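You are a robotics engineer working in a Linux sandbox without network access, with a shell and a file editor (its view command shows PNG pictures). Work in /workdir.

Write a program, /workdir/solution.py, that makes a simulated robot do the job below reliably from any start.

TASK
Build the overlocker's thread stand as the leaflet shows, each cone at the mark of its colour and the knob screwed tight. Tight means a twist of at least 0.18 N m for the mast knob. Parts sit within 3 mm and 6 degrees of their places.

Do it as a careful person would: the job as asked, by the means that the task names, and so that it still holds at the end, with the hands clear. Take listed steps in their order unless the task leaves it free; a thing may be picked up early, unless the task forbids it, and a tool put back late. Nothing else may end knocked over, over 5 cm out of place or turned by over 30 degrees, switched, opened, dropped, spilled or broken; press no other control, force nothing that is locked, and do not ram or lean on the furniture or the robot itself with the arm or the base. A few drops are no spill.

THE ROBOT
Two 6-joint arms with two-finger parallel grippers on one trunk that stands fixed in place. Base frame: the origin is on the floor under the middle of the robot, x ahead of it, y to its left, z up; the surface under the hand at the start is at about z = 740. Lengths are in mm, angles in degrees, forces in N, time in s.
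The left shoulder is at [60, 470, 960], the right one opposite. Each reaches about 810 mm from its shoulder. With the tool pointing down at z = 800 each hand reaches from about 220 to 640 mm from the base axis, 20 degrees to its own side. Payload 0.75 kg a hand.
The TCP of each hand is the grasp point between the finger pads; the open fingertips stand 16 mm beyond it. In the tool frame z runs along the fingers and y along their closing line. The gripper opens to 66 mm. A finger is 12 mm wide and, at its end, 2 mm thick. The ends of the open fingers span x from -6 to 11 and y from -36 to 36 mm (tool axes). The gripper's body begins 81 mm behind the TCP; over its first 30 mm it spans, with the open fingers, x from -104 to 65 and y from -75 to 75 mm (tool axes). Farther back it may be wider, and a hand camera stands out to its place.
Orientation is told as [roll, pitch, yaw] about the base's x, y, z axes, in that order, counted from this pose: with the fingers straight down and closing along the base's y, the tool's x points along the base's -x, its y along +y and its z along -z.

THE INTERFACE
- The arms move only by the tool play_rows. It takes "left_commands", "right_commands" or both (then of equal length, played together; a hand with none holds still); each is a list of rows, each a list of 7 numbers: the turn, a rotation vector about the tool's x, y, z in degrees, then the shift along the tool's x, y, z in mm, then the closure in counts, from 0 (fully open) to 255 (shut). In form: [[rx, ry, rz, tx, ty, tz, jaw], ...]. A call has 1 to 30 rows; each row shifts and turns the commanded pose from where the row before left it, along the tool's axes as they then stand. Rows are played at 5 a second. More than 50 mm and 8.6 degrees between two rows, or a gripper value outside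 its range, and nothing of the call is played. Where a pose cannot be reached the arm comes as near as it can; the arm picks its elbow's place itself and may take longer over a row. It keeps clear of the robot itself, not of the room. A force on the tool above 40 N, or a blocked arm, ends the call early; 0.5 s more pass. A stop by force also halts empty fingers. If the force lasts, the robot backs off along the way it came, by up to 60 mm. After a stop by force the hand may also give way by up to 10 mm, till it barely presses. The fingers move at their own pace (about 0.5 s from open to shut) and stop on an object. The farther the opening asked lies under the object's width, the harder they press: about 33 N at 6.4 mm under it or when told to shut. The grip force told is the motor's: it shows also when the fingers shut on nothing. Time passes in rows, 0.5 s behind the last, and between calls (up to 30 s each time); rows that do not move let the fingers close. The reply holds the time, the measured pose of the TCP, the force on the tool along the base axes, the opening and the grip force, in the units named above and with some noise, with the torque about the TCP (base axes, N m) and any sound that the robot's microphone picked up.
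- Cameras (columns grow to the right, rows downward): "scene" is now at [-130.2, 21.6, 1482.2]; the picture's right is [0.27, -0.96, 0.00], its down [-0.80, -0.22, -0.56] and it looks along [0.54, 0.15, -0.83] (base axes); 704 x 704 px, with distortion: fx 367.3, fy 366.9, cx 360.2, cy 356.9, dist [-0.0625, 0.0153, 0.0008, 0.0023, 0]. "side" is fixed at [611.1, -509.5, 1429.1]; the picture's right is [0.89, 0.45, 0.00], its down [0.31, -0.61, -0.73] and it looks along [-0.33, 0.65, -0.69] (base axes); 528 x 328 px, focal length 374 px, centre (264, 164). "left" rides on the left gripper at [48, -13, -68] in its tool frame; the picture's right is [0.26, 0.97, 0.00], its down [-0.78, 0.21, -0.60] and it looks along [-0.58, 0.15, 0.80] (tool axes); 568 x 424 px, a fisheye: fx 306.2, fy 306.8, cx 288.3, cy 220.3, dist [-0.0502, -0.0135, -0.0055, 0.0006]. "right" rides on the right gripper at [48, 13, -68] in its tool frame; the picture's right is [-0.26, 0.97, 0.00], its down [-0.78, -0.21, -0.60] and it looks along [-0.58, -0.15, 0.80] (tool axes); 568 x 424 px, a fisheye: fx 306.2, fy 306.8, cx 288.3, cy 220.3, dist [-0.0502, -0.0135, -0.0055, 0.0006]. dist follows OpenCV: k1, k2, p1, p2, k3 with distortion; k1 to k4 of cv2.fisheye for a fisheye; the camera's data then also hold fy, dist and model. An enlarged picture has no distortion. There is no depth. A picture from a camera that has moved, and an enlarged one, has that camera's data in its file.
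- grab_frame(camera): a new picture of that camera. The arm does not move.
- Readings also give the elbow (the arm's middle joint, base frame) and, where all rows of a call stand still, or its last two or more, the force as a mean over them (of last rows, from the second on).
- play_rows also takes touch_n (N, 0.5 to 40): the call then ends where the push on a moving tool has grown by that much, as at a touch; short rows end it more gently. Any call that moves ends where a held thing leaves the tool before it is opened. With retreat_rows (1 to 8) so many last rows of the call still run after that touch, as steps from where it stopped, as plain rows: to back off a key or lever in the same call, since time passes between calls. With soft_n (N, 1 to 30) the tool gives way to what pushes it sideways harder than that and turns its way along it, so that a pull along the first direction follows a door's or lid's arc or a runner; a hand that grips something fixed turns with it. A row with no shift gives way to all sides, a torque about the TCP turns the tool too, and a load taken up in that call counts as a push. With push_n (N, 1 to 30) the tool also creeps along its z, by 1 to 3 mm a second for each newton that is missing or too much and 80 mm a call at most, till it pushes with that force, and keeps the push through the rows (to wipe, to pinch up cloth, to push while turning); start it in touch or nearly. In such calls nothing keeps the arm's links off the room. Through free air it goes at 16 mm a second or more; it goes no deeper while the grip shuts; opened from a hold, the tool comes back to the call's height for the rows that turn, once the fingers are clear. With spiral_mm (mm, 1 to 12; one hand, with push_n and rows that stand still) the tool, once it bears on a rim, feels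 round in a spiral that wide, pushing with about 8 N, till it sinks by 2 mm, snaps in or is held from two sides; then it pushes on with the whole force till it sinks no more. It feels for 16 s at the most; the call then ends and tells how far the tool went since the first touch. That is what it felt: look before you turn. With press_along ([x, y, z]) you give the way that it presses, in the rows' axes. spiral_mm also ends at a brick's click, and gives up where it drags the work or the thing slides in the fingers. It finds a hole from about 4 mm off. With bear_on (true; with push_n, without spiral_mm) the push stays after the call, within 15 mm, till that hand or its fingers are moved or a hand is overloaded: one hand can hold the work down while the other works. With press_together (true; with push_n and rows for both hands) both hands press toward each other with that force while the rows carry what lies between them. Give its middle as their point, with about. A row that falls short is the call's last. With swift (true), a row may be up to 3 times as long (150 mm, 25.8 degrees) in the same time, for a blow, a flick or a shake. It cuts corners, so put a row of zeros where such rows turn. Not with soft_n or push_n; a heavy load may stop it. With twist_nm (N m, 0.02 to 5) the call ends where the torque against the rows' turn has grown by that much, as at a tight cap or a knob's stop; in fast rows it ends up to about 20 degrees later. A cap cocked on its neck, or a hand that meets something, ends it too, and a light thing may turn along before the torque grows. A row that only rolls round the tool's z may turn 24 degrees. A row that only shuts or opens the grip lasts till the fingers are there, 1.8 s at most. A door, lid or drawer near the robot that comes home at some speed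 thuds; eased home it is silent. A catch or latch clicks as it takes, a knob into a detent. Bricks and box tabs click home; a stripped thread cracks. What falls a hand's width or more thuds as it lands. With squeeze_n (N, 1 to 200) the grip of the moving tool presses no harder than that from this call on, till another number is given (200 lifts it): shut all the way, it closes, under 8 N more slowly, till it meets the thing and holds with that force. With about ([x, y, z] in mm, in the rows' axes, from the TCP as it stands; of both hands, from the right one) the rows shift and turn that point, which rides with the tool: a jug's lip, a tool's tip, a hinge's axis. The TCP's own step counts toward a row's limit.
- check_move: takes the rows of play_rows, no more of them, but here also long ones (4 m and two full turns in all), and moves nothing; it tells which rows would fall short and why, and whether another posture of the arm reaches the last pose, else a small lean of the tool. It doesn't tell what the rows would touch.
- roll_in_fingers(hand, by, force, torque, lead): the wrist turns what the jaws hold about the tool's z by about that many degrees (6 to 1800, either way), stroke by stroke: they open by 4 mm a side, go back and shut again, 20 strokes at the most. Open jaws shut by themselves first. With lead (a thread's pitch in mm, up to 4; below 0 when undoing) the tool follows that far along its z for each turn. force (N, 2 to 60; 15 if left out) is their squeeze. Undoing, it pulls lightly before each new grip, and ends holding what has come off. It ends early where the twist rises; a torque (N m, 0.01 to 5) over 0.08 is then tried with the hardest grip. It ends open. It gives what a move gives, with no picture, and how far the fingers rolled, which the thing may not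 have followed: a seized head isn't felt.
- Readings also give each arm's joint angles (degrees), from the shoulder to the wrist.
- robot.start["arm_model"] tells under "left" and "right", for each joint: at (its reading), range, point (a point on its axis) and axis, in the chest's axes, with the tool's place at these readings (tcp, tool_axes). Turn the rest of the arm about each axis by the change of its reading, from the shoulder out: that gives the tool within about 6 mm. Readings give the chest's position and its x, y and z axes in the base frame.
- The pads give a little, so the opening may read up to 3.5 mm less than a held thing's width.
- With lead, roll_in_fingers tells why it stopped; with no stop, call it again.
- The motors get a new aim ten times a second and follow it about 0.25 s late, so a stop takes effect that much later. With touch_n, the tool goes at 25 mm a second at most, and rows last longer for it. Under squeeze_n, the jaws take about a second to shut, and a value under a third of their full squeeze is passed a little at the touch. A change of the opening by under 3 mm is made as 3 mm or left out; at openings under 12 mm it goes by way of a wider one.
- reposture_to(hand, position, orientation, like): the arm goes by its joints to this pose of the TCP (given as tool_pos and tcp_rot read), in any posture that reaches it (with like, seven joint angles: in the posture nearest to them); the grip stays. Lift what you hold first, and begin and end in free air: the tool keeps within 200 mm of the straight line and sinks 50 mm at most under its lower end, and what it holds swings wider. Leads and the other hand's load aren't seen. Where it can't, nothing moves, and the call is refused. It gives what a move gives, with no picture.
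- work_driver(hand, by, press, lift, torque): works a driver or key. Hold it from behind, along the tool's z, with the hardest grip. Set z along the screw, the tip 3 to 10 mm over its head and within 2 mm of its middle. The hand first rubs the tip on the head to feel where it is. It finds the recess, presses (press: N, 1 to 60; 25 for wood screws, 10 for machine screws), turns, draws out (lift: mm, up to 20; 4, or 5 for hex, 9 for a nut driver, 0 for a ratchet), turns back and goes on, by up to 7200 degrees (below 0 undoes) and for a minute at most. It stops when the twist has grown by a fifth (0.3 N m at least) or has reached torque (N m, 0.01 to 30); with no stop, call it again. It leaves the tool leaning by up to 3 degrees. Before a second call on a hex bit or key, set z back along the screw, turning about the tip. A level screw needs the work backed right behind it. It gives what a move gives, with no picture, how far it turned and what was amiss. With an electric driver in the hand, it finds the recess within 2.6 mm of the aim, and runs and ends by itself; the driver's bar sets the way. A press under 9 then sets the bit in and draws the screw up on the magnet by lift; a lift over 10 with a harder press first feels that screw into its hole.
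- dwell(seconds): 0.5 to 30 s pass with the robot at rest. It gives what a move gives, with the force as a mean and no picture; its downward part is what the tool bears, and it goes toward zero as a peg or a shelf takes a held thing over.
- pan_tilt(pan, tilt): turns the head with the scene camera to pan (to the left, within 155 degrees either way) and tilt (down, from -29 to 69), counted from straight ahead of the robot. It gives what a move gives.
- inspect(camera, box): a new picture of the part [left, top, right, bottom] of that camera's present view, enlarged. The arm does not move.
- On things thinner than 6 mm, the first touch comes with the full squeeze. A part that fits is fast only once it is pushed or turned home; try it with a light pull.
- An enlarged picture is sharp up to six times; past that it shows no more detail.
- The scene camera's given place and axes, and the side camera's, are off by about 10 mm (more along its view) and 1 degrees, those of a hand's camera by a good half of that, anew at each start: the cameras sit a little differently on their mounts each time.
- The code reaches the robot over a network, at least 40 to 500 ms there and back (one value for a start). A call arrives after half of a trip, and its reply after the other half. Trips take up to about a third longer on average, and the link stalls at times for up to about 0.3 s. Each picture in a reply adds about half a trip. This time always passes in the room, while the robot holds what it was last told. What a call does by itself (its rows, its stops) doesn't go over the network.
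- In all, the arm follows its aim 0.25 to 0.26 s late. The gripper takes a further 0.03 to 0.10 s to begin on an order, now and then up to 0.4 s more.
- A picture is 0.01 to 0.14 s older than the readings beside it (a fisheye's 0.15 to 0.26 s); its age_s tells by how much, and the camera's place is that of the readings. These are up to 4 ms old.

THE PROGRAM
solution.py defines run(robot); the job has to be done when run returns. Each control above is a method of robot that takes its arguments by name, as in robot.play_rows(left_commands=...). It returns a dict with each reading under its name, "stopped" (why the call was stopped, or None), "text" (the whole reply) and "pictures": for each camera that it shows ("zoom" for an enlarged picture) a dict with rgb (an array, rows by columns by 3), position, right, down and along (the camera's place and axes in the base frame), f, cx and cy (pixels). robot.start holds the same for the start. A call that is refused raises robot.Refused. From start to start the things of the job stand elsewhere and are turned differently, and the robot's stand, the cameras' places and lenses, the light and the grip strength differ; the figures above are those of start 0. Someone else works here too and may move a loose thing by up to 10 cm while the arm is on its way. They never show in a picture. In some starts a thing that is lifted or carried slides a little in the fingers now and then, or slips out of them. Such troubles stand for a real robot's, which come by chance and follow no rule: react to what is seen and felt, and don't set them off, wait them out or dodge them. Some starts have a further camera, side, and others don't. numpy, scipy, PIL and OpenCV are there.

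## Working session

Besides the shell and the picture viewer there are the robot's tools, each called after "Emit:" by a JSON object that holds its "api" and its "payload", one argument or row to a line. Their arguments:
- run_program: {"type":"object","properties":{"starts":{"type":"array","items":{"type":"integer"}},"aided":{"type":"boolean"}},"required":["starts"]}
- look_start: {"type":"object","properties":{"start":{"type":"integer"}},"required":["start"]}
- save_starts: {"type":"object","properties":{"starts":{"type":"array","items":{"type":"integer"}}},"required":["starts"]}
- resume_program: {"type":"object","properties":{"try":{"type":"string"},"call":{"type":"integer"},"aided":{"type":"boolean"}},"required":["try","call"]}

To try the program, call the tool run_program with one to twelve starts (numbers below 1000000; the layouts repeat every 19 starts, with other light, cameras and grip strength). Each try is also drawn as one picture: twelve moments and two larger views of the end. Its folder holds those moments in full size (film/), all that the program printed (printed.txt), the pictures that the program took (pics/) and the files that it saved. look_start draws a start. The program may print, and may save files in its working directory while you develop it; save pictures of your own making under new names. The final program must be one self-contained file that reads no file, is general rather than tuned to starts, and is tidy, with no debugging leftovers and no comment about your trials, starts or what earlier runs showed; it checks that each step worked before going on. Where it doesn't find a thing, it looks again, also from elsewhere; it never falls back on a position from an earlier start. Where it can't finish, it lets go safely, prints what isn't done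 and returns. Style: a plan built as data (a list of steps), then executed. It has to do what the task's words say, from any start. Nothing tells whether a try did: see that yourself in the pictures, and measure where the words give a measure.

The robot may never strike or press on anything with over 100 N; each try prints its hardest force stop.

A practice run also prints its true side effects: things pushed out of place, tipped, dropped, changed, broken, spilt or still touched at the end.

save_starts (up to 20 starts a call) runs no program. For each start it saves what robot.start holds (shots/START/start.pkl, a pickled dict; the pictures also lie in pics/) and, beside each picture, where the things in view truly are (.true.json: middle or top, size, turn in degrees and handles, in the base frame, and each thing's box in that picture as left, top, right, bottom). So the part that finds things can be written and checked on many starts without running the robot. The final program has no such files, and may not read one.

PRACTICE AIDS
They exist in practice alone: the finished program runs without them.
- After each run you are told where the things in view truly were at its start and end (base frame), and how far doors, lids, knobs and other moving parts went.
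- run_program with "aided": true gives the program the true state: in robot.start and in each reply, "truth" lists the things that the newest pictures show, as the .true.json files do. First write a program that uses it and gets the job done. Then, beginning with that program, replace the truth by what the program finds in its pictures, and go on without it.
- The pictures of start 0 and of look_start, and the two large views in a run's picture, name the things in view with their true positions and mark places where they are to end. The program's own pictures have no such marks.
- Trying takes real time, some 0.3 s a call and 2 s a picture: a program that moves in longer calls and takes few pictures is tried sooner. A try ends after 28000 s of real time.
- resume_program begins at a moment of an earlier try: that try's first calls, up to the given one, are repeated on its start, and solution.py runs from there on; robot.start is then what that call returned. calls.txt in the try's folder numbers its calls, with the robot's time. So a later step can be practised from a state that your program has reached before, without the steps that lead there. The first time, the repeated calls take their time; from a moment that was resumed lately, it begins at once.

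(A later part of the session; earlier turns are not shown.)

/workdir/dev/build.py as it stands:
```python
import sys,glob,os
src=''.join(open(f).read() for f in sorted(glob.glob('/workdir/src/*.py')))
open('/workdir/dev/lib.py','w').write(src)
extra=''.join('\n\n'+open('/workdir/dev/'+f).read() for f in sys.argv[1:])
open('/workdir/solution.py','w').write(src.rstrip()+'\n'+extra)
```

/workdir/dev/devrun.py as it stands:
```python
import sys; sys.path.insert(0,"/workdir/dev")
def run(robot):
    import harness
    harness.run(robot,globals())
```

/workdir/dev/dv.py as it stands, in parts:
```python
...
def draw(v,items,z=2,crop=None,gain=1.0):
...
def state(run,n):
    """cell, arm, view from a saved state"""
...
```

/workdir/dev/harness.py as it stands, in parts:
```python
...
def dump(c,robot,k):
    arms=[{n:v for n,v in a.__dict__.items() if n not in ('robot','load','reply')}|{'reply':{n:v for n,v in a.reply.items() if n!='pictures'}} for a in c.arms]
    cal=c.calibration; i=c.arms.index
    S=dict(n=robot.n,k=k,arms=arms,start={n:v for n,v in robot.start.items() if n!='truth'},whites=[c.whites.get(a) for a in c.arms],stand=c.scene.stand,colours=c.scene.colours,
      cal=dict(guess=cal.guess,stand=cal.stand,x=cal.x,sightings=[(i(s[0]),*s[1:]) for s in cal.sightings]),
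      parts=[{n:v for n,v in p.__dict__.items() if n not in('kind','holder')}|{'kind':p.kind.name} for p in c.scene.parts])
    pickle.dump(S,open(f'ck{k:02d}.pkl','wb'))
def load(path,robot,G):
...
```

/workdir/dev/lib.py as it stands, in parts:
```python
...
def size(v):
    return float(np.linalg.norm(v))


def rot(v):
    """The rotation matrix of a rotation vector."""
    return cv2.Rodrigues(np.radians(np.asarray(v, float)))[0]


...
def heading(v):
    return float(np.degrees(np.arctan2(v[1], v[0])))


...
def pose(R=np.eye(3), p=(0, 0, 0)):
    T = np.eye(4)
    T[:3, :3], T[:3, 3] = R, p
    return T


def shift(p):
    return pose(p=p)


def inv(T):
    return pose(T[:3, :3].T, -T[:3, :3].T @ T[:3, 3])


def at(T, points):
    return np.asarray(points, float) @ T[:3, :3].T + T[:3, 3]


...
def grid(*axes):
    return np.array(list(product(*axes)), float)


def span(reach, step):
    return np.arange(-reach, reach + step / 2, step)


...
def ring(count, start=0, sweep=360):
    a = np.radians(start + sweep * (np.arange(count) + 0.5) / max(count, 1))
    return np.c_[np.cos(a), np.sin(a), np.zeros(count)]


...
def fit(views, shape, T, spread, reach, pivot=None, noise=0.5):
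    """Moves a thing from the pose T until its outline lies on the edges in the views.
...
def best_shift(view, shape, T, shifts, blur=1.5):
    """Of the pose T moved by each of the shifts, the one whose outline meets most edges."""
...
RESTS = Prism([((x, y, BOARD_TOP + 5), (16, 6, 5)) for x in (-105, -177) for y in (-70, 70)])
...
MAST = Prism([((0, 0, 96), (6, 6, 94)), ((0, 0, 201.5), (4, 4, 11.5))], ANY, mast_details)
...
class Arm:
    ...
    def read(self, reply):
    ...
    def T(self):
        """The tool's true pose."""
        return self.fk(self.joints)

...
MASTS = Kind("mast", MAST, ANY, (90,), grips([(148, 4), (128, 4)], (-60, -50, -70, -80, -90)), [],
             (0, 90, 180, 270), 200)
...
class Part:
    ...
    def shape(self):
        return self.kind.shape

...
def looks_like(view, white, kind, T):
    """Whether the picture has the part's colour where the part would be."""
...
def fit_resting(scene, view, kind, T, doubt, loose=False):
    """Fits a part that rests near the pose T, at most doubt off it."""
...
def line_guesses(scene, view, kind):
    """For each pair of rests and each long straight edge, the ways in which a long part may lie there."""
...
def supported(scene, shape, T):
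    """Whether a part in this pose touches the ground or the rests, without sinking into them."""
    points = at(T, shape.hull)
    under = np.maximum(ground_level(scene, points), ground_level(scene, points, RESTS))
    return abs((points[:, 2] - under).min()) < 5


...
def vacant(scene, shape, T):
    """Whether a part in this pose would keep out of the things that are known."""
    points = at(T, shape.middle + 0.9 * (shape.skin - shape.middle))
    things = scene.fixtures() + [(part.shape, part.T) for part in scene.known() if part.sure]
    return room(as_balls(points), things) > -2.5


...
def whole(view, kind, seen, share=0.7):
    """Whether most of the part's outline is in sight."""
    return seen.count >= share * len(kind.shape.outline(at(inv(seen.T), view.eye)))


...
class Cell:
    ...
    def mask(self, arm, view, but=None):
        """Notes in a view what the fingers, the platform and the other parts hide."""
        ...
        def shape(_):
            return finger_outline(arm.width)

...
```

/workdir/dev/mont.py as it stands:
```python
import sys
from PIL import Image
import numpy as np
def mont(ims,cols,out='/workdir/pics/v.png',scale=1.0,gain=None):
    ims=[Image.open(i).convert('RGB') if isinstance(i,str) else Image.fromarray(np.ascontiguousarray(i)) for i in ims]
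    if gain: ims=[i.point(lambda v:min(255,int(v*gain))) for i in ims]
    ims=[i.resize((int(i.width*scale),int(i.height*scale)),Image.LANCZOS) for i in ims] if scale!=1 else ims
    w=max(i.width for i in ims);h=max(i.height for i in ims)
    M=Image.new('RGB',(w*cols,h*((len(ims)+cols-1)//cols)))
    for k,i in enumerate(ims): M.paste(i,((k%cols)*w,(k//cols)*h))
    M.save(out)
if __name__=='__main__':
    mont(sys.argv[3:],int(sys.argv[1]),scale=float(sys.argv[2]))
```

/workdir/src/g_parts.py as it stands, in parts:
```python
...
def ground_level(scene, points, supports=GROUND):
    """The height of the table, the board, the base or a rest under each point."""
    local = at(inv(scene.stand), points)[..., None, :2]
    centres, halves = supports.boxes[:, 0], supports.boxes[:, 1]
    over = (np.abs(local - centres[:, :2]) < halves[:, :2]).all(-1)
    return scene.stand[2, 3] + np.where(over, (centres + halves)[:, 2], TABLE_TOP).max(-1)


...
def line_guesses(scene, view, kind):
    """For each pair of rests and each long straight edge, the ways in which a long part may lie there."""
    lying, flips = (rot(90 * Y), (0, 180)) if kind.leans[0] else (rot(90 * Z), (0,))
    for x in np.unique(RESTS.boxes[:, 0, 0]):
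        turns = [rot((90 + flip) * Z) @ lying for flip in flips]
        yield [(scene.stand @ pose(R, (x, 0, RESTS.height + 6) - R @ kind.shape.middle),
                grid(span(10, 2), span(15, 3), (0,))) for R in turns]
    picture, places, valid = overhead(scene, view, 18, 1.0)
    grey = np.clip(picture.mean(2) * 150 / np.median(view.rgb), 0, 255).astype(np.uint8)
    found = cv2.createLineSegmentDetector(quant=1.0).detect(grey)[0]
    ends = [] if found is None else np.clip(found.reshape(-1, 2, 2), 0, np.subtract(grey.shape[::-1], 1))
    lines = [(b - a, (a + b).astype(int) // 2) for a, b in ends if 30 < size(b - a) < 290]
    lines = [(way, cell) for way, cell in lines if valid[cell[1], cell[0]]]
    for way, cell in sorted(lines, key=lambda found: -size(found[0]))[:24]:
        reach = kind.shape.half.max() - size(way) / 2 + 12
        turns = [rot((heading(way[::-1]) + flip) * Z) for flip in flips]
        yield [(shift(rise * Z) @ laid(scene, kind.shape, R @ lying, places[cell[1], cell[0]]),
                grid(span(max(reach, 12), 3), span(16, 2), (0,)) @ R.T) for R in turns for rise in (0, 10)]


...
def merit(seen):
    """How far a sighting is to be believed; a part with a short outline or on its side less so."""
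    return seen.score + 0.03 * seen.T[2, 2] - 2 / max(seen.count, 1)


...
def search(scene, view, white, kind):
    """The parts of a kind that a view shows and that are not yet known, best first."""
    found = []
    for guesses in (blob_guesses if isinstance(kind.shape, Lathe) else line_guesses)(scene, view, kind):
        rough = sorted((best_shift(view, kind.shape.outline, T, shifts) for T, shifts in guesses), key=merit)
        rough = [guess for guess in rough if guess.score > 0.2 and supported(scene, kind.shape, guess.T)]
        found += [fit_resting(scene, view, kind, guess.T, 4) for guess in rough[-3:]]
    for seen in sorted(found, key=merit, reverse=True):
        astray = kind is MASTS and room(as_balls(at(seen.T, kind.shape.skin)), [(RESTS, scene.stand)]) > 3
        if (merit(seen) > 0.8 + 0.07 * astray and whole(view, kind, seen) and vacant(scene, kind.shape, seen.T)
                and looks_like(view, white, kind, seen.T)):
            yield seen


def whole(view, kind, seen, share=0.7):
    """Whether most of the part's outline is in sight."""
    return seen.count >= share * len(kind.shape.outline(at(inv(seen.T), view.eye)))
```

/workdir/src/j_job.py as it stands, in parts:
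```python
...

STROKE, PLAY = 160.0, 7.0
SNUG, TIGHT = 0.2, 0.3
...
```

```bash
cd /workdir/dev; cat > t27.py <<'E'
from dv import *
import lib
ims=[]
for n in (14,17,19,20,21,22,23,24,25,26):
    c,a,v=state('018_start124',n); sc=c.scene; m=[p for p in sc.parts if p.kind is MASTS][0]; T0=m.T; m.T,m.sure=None,0
    c.mask(a,v); found=[]
    for guesses in line_guesses(sc,v,MASTS):
        rough = sorted((best_shift(v, MAST.outline, T, shifts) for T, shifts in guesses), key=merit)
        rough = [g for g in rough if g.score > 0.2 and supported(sc, MAST, g.T)]
        found += [fit_resting(sc, v, MASTS, g.T, 4) for g in rough[-3:]]
    found=sorted(found,key=merit,reverse=True)[:3]
    print(n,*[f'{at(inv(sc.stand),at(s.T,MAST.middle)).round()} {s.score:.2f}/{s.count} w{int(whole(v,MASTS,s))} v{int(vacant(sc,MAST,s.T))} l{int(looks_like(v,c.whites[a],MASTS,s.T))}' for s in found])
    if n in (14,25,26,20): ims.append(draw(v,[(MAST.outline,s.T) for s in found[:1]],z=1))
Image.fromarray(np.vstack([np.hstack(ims[:2]),np.hstack(ims[2:])])).save('../pics/k.png')
E
python3 t27.py
```

```text
14 [-189.  -16.    2.] 0.94/36 w0 v0 l1 [-229. -298.   -7.] 0.89/88 w0 v1 l0 [-226. -375.   -8.] 0.85/82 w0 v1 l1
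17 [49. 33.  6.] 0.84/100 w1 v1 l1 [48. 54.  7.] 0.82/132 w1 v1 l1 [102. -10.  -9.] 0.79/142 w1 v1 l1
19 [-98. 394.  -8.] 0.82/90 w1 v1 l1 [-175.   13.    2.] 0.93/15 w0 v0 l0 [-140.  394.   -8.] 0.82/84 w1 v1 l1
20 [-15. 396.  -8.] 0.88/64 w0 v1 l1 [100. 206.  -7.] 0.80/91 w1 v0 l1 [-13. 396.  -8.] 0.78/64 w0 v1 l1
21 [-227. -267.   -7.] 0.84/89 w0 v1 l0 [-105.    7.    2.] 0.88/33 w0 v1 l1 [-228. -365.   -6.] 0.79/90 w0 v1 l0
22 [-166. -133.    2.] 0.92/60 w0 v0 l1 [-112. -293.   -8.] 0.81/59 w0 v0 l1 [ 172. -231.   -6.] 0.79/97 w0 v0 l1
23 [-105.   -3.    2.] 1.00/43 w0 v1 l1 [ 141. -121.  -18.] 0.82/131 w1 v0 l1 [ 52. -23.   5.] 0.81/122 w1 v1 l1
24 [ 119. -296.  -17.] 0.89/38 w0 v0 l1 [  86. -395.   -8.] 0.64/99 w1 v0 l1 [  19. -214.    2.] 0.62/65 w0 v1 l1
25 [-227.   90.   -8.] 0.93/70 w0 v1 l0 [-88. 391. -11.] 0.92/100 w1 v1 l1 [-107.  390.  -11.] 0.91/132 w1 v1 l1
26 [-95.  14.   2.] 0.93/96 w1 v1 l1 [-106.    8.    2.] 0.91/101 w1 v1 l1 [-55. 391.  -8.] 0.89/100 w1 v1 l1
```

View /workdir/pics/k.png

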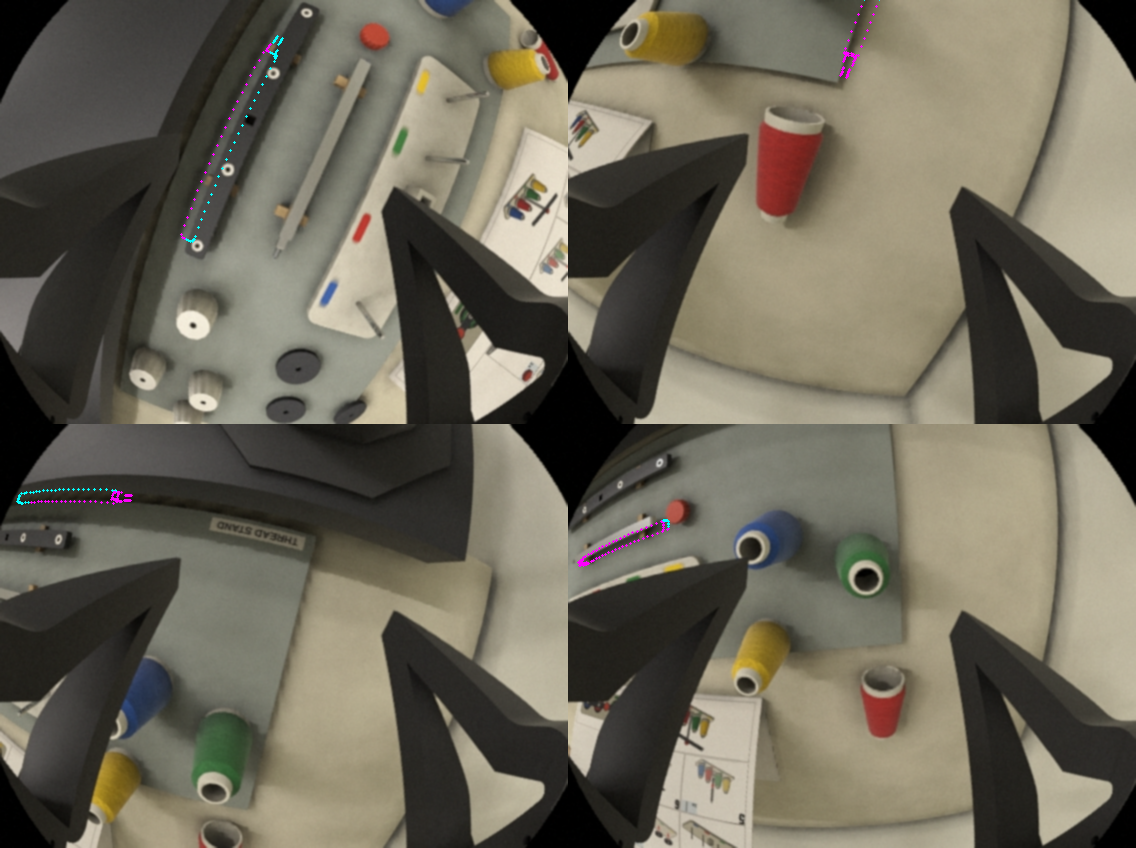

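```bash
cd /workdir/dev; cat > t28.py <<'E'
from dv import *
import re,sys
ims=[]
def still(v,kind,T): return fit([v],kind.shape.outline,T,[1e-3]*6,3.2,noise=0.8)
for run in sorted(glob.glob('/workdir/runs/018_*')):
    run=run.split('/')[-1]; txt=open(f'/workdir/runs/{run}/notes.txt').read()
    ns=[int(x) for x in re.findall(r'observe (\d+) ',txt.split(' PLAN ')[0])][:1]; print(run,re.findall(r'observe (\d+) .*mast:(\w+\[.*?\])',txt)[:3],end=' ')
    for n in ns:
        c,a,v=state(run,n); sc=c.scene; m=[p for p in sc.parts if p.kind is MASTS][0]; T0=m.T; m.T,m.sure=None,0
        c.mask(a,v); g=line_guesses(sc,v,MASTS); next(g)
        rough=[best_shift(v, MAST.outline, T, shifts) for T, shifts in next(g)]
        for r in rough:
            s=fit_resting(sc,v,MASTS,r.T,4)
            print(f'\n    {r.score:.2f} {at(inv(sc.stand),at(s.T,MAST.middle)).round()} {heading(s.T[:3,2]):.0f} {s.score:.2f}/{s.count} w{int(whole(v,MASTS,s))} l{int(looks_like(v,c.whites[a],MASTS,s.T))}',[round(still(v,MASTS,s.T@shift(d*Z)).score,2) for d in (0,-30,30)],end='')
            if '124' in run: ims.append(draw(v,[(MAST.outline,s.T)],z=3,crop=30))
        print()
H=max(i.shape[0] for i in ims); Image.fromarray(np.hstack([np.pad(i,((0,H-i.shape[0]),(0,0),(0,0))) for i in ims])).save('../pics/k.png')
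E
python3 t28.py
```

```text
018_start114 [('14', 'found[-92.  -7.   2.]'), ('29', 'found[-105.   -2.    2.]')] 
    0.67 [-105.    1.    2.] 90 0.60/85 w1 l1 [0.61, 0.55, 0.48]
    0.61 [-104.   10.    2.] -90 0.56/85 w1 l1 [0.57, 0.46, 0.9]
018_start116 [('14', 'found[-105.   -2.    2.]')] 
    0.67 [-105.   -3.    2.] 90 0.62/86 w1 l1 [0.63, 0.55, 0.63]
    0.72 [-105.   11.    2.] -91 0.63/100 w1 l1 [0.65, 0.49, 0.87]
018_start124 [('25', 'found[-88. 391. -11.]'), ('42', 'found[-91. 396. -11.]'), ('48', 'found[-89. 395. -10.]')] 
    0.72 [-104.   -1.    2.] 90 0.76/132 w1 l1 [0.75, 0.52, 0.57]
    0.72 [-105.   12.    2.] -91 0.68/132 w1 l1 [0.67, 0.55, 0.59]
018_start126 [('14', 'found[-105.   -3.    2.]')] 
    0.66 [-105.   -3.    2.] 90 0.65/84 w1 l1 [0.65, 0.6, 0.55]
    0.70 [-104.    8.    2.] -90 0.72/96 w1 l1 [0.7, 0.4, 0.9]
018_start136 [('14', 'found[-92.  -7.   2.]'), ('27', 'found[-105.   -2.    2.]')] 
    0.66 [-92.  -7.   2.] 91 0.83/84 w1 l1 [0.87, 0.68, 0.79]
    0.64 [-105.   12.    2.] -90 0.62/74 w1 l1 [0.59, 0.59, 0.92]
018_start137 [('14', 'found[-104.   -3.    2.]')] 
    0.71 [-104.   -1.    1.] 91 0.77/122 w1 l1 [0.77, 0.51, 0.56]
    0.67 [-104.   -3.    1.] -91 0.98/100 w1 l1 [0.98, 0.58, 0.48]
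018_start138 [('15', 'found[-105.   -2.    2.]')] 
    0.69 [-92.  -3.   2.] 91 0.79/96 w1 l1 [0.81, 0.64, 0.54]
    0.80 [-105.   -2.    2.] -89 0.98/96 w1 l1 [0.98, 0.55, 0.84]
018_start139 [('14', 'found[-92.  -8.   2.]')] 
    0.66 [-96.  -7.   2.] 87 0.70/79 w1 l1 [0.71, 0.79, 0.65]
    0.48 [-104.   -3.    2.] -91 1.00/47 w0 l1 [1.0, 0.63, 0.88]
018_start140 [('17', 'found[-104.   -2.    1.]')] 
    0.75 [-104.    5.    2.] 89 0.81/100 w1 l1 [0.82, 0.62, 0.66]
    0.82 [-104.   -2.    1.] -91 0.98/100 w1 l1 [0.98, 0.53, 0.51]
018_start141 [('14', 'found[-104.   -3.    2.]')] 
    0.67 [-104.    2.    2.] 91 0.67/100 w1 l1 [0.67, 0.61, 0.47]
    0.70 [-104.   -3.    2.] -90 0.91/100 w1 l1 [0.91, 0.46, 0.75]
018_start146 [('14', 'found[-104.   -2.    1.]')] 
    0.66 [-104.   -0.    2.] 91 0.61/100 w1 l1 [0.61, 0.61, 0.55]
    0.74 [-104.   -3.    1.] -89 0.99/100 w1 l1 [0.99, 0.61, 0.85]
018_start147 [('14', 'found[-104.   -2.    1.]')] 
    0.67 [-104.    6.    1.] 91 0.76/100 w1 l1 [0.76, 0.5, 0.41]
    0.63 [-104.   -3.    1.] -90 0.97/100 w1 l1 [0.97, 0.51, 0.43]
```

View /workdir/pics/k.png

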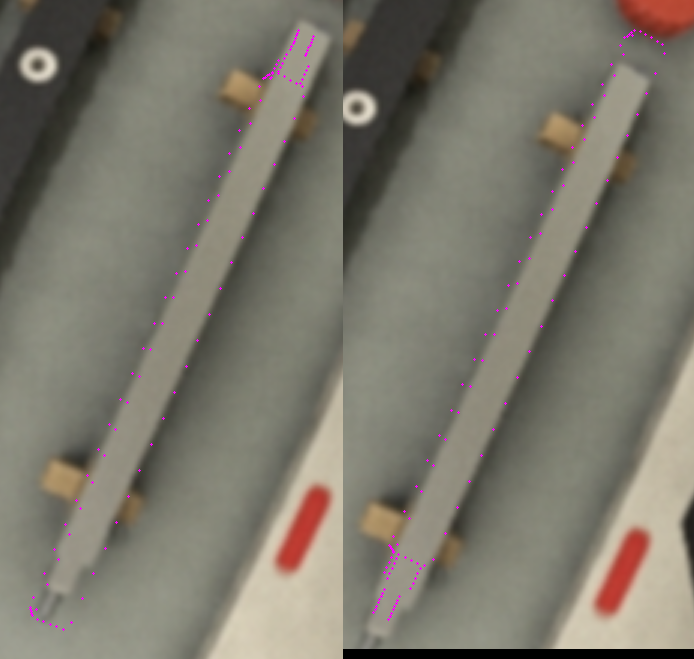

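```bash
cd /workdir; python3 - <<'E'
p='/workdir/src/g_parts.py'; s=open(p).read()
s=s.replace("""    for x in np.unique(RESTS.boxes[:, 0, 0]):
        turns = [rot((90 + flip) * Z) @ lying for flip in flips]
        yield [(scene.stand @ pose(R, (x, 0, RESTS.height + 6) - R @ kind.shape.middle),
                grid(span(10, 2), span(15, 3), (0,))) for R in turns]
""","""    for x, y in product(np.unique(RESTS.boxes[:, 0, 0]), span(12, 6)):
        turns = [rot((90 + flip) * Z) @ lying for flip in flips]
        yield [(scene.stand @ pose(R, (x, y, RESTS.height + 6) - R @ kind.shape.middle),
                grid(span(6, 1.5), span(2, 2), (0,))) for R in turns]
""")
open(p,'w').write(s)
E
cd dev; python3 build.py devrun.py; cat > t29.py <<'E'
from dv import *
import re,sys
def still(v,kind,T): return fit([v],kind.shape.outline,T,[1e-3]*6,3.2,noise=0.8)
R=[]
for run in sorted(glob.glob('/workdir/runs/018_*'))[int(sys.argv[1])::2]:
    run=run.split('/')[-1]; txt=open(f'/workdir/runs/{run}/notes.txt').read()
    for n in [int(x) for x in re.findall(r'observe (\d+) ',txt.split('STEP 12')[0])][:22:2]:
        c,a,v=state(run,n); sc=c.scene; m=[p for p in sc.parts if p.kind is MASTS][0]; m.T,m.sure=None,0
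        c.mask(a,v); found=[]
        for guesses in line_guesses(sc,v,MASTS):
            rough = sorted((best_shift(v, MAST.outline, T, shifts) for T, shifts in guesses), key=merit)
            rough = [g for g in rough if g.score > 0.2 and supported(sc, MAST, g.T)]
            found += [fit_resting(sc, v, MASTS, g.T, 4) for g in rough[-3:]]
        got={}
        for s in sorted(found,key=merit,reverse=True):
            if whole(v,MASTS,s) and vacant(sc,MAST,s.T) and s.score>0.6:
                p=at(inv(sc.stand),at(s.T,MAST.middle)); true=size(p-[-105,-2,2])<4.5 and s.T[1,2]<0
                near=size(p-[-105,-2,2])<30; key='T' if true else 'N' if near else 'F'
                if key not in got and looks_like(v,c.whites[a],MASTS,s.T):
                    sh=[still(v,MASTS,s.T@shift(d*Z)) for d in (-25,25)]
                    got[key]=(merit(s),s.score-max(x.score for x in sh),s.count,*p)
        R.append((run,n,got))
pickle.dump(R,open(f'm{sys.argv[1]}.pkl','wb'))
E
(python3 t29.py 0 & python3 t29.py 1; wait); cat > t30.py <<'E'
from dv import *
R=pickle.load(open('m0.pkl','rb'))+pickle.load(open('m1.pkl','rb')); print(len(R))
for k in 'TNF':
    A=np.array(sorted(g[k] for r,n,g in R if k in g)); print(k,len(A)); print(A[:,:2].T if k=='T' else A[-22:,:2].T)
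print([(r[-3:],n,np.round([g[k][0] for k in g],2),list(g)) for r,n,g in R if 'T' in g and max(g[k][0] for k in g)>g['T'][0]])
E
python3 t30.py
```

```text
132
T 25
[[ 0.74  0.79  0.86  0.87  0.87  0.9   0.91  0.92  0.93  0.93  0.94  0.95  0.95  0.95  0.95  0.95  0.95  0.96  0.96  0.96  0.96  0.96  0.97  0.97  0.98]
 [ 0.13  0.27  0.2  -0.05  0.33  0.24  0.33  0.23  0.22  0.22  0.37  0.4   0.13  0.15  0.12  0.23  0.33  0.12  0.1   0.15  0.37  0.39  0.37  0.24  0.4 ]]
N 41
[[0.82 0.82 0.83 0.83 0.83 0.83 0.83 0.84 0.85 0.85 0.86 0.88 0.88 0.89 0.91 0.92 0.92 0.93 0.93 0.94 0.95 0.95]
 [0.06 0.16 0.03 0.13 0.29 0.03 0.05 0.07 0.41 0.11 0.16 0.07 0.23 0.37 0.31 0.26 0.04 0.19 0.02 0.17 0.25 0.19]]
F 121
[[ 0.83  0.83  0.83  0.83  0.83  0.83  0.84  0.84  0.84  0.84  0.85  0.85  0.85  0.86  0.87  0.87  0.87  0.87  0.87  0.9   0.91  0.94]
 [ 0.32  0.11  0.05  0.17  0.1  -0.03  0.13  0.22  0.19  0.19  0.07  0.14  0.2   0.22  0.13  0.29  0.14  0.19  0.31  0.4   0.05  0.06]]
[('114', 22, array([0.79, 0.74, 0.7 ]), ['F', 'T', 'N']), ('124', 26, array([0.93, 0.87, 0.87]), ['N', 'F', 'T']), ('140', 27, array([0.83, 0.79, 0.7 ]), ['F', 'T', 'N'])]
```

```bash
cd /workdir/dev; cat > t30.py <<'E'
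from dv import *
R=pickle.load(open('m0.pkl','rb'))+pickle.load(open('m1.pkl','rb')); print(len(R))
for k in 'NF':
    A=sorted((g[k],r[-3:],n) for r,n,g in R if k in g)[-14 if k=='N' else -22:]; print(k,*[f'{r}:{n} {a[0]:.2f} {np.array(a[3:]).round().astype(int)}' for a,r,n in A],sep=' | ')
E
python3 t30.py
```

```text
132
N | 146:36 0.85 [-105   -8    2] | 139:14 0.85 [-92  -8   2] | 126:14 0.86 [-92 -17   2] | 114:18 0.88 [-105  -13    2] | 116:14 0.88 [-92  -7   2] | 140:17 0.89 [-104    3    1] | 126:33 0.91 [-105   -9    2] | 136:26 0.92 [-106    9    2] | 146:22 0.92 [-103    3    1] | 147:22 0.93 [-104    6    2] | 124:26 0.93 [-106   -7    2] | 137:20 0.94 [-105   -9    2] | 147:20 0.95 [-106    8    2] | 147:18 0.95 [-105    8    2]
F | 147:18 0.83 [-39  33   6] | 141:57 0.83 [-52  95   2] | 141:49 0.83 [-269 -399  -18] | 141:22 0.83 [100 324  -8] | 114:41 0.83 [ 99 115  -9] | 140:27 0.83 [-200  374   -8] | 138:17 0.84 [ 96 -47  -9] | 126:35 0.84 [-43 -42   7] | 140:47 0.84 [-41  48   5] | 146:50 0.84 [-53 -28   2] | 137:16 0.85 [ 50 -50   6] | 139:26 0.85 [-142  605  -18] | 147:33 0.85 [-238  -88  -10] | 146:22 0.86 [-43  44   6] | 136:22 0.87 [-40 -46   7] | 137:20 0.87 [-39 -40   6] | 126:24 0.87 [-194   13    2] | 124:26 0.87 [-55 391  -8] | 136:26 0.87 [-40 -40   6] | 146:16 0.90 [-226 -172   -7] | 126:16 0.91 [ 54 -38  -9] | 141:65 0.94 [54 50  2]
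```

```bash
cd /workdir; python3 - <<'E'
p='/workdir/src/g_parts.py'; s=open(p).read()
a=s.index("        astray = kind is MASTS"); b=s.index("def whole")
s=s[:a]+'''        if (convincing(scene, kind, seen) and whole(view, kind, seen) and vacant(scene, kind.shape, seen.T)
                and looks_like(view, white, kind, seen.T)):
            yield seen


def convincing(scene, kind, seen):
    """Whether a fit is good enough for a new find; shadows and the edges of the ground look much like the mast."""
    if kind is not MASTS:
        return merit(seen) > 0.8
    stations = at(seen.T, np.outer((40, 100, 160), Z))[:, None] + 16 * ring(8)
    return merit(seen) > 0.88 and not np.ptp(ground_level(scene, stations), axis=1).all()


'''+s[b:]
open(p,'w').write(s)
E
cd dev; python3 build.py devrun.py; for r in 114 137 138 140 141 146; do echo == $r; grep -n "roll\|guide bar 0\|STOP" ../runs/018_start$r/notes.txt | tail -6 | cut -d' ' -f2- | tr -s ' ' | cut -c1-130; done
```

```text
== 114
STOP left stopped in row 14 (left hand): the torque grew by the amount asked; the commanded pose is now the measured one
 roll 160.00 15 q5 -24.95 Tz -0.02
STOP left stopped in row 7 (left hand): the torque grew by the amount asked; the commanded pose is now the measured one
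 roll -90.00 2 q5 152.37 Tz 0.12
 roll -159.37 2 q5 159.17 Tz -0.03
sight 113 guide bar 0.98/89 [-0.4 1.4 -3.2 0.1 0.7 -1.1]
== 137
STOP left stopped in row 7 (left hand): the held thing left the tool; the commanded pose is now the measured one
 roll 160.00 15 q5 65.45 Tz -0.05
STOP left stopped in row 5 (left hand): the torque grew by the amount asked; the commanded pose is now the measured one
 roll -90.00 2 q5 153.44 Tz 0.03
 roll -160.44 2 q5 159.80 Tz -0.06
sight 104 guide bar 0.99/78 [-0.4 0.3 -4.3 -1. -0.5 -1.4]
== 138
STOP left stopped in row 21 (left hand): the held thing left the tool; the commanded pose is now the measured one
 roll 160.00 15 q5 -134.53 Tz -0.01
STOP left stopped in row 6 (left hand): the torque grew by the amount asked; the commanded pose is now the measured one
 roll -90.00 2 q5 150.74 Tz 0.21
 roll -157.74 2 q5 157.02 Tz 0.00
sight 120 guide bar 0.90/69 [ 0.1 1.3 -4.8 -1.4 0.2 1.4]
== 140
STOP left stopped in row 7 (left hand): the held thing left the tool; the commanded pose is now the measured one
 roll 160.00 15 q5 69.66 Tz 0.00
STOP left stopped in row 9 (left hand): the torque grew by the amount asked; the commanded pose is now the measured one
 roll -90.00 2 q5 147.78 Tz 0.04
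 roll -154.78 2 q5 154.31 Tz -0.03
sight 113 guide bar 0.94/47 [ 0.7 0.6 -4.3 -0.7 -0.2 -0.9]
== 141
STOP left stopped in row 15 (left hand): the torque grew by the amount asked; the commanded pose is now the measured one
 roll 160.00 15 q5 -37.76 Tz 0.03
STOP left stopped in row 6 (left hand): the torque grew by the amount asked; the commanded pose is now the measured one
 roll -90.00 2 q5 152.00 Tz 0.12
 roll -159.00 2 q5 158.32 Tz -0.03
sight 98 guide bar 0.99/94 [-0.1 0.8 -3.8 -0.5 -0.2 0.4]
== 146
STOP left stopped in row 14 (left hand): the torque grew by the amount asked; the commanded pose is now the measured one
 roll 160.00 15 q5 -30.51 Tz -0.04
STOP left stopped in row 8 (left hand): the torque grew by the amount asked; the commanded pose is now the measured one
 roll -90.00 2 q5 148.04 Tz 0.11
 roll -155.04 2 q5 154.03 Tz -0.03
sight 112 guide bar 0.98/85 [-0.6 0.6 -4.6 -0.7 -0.9 -1.3]
```

```bash
cd /workdir; sed -i 's/STROKE, PLAY = 160.0, 7.0/STROKE, PLAY = 160.0, 8.3/' src/j_job.py; cd dev; python3 build.py devrun.py; cat opts.py
```

```text
STOP=99
```

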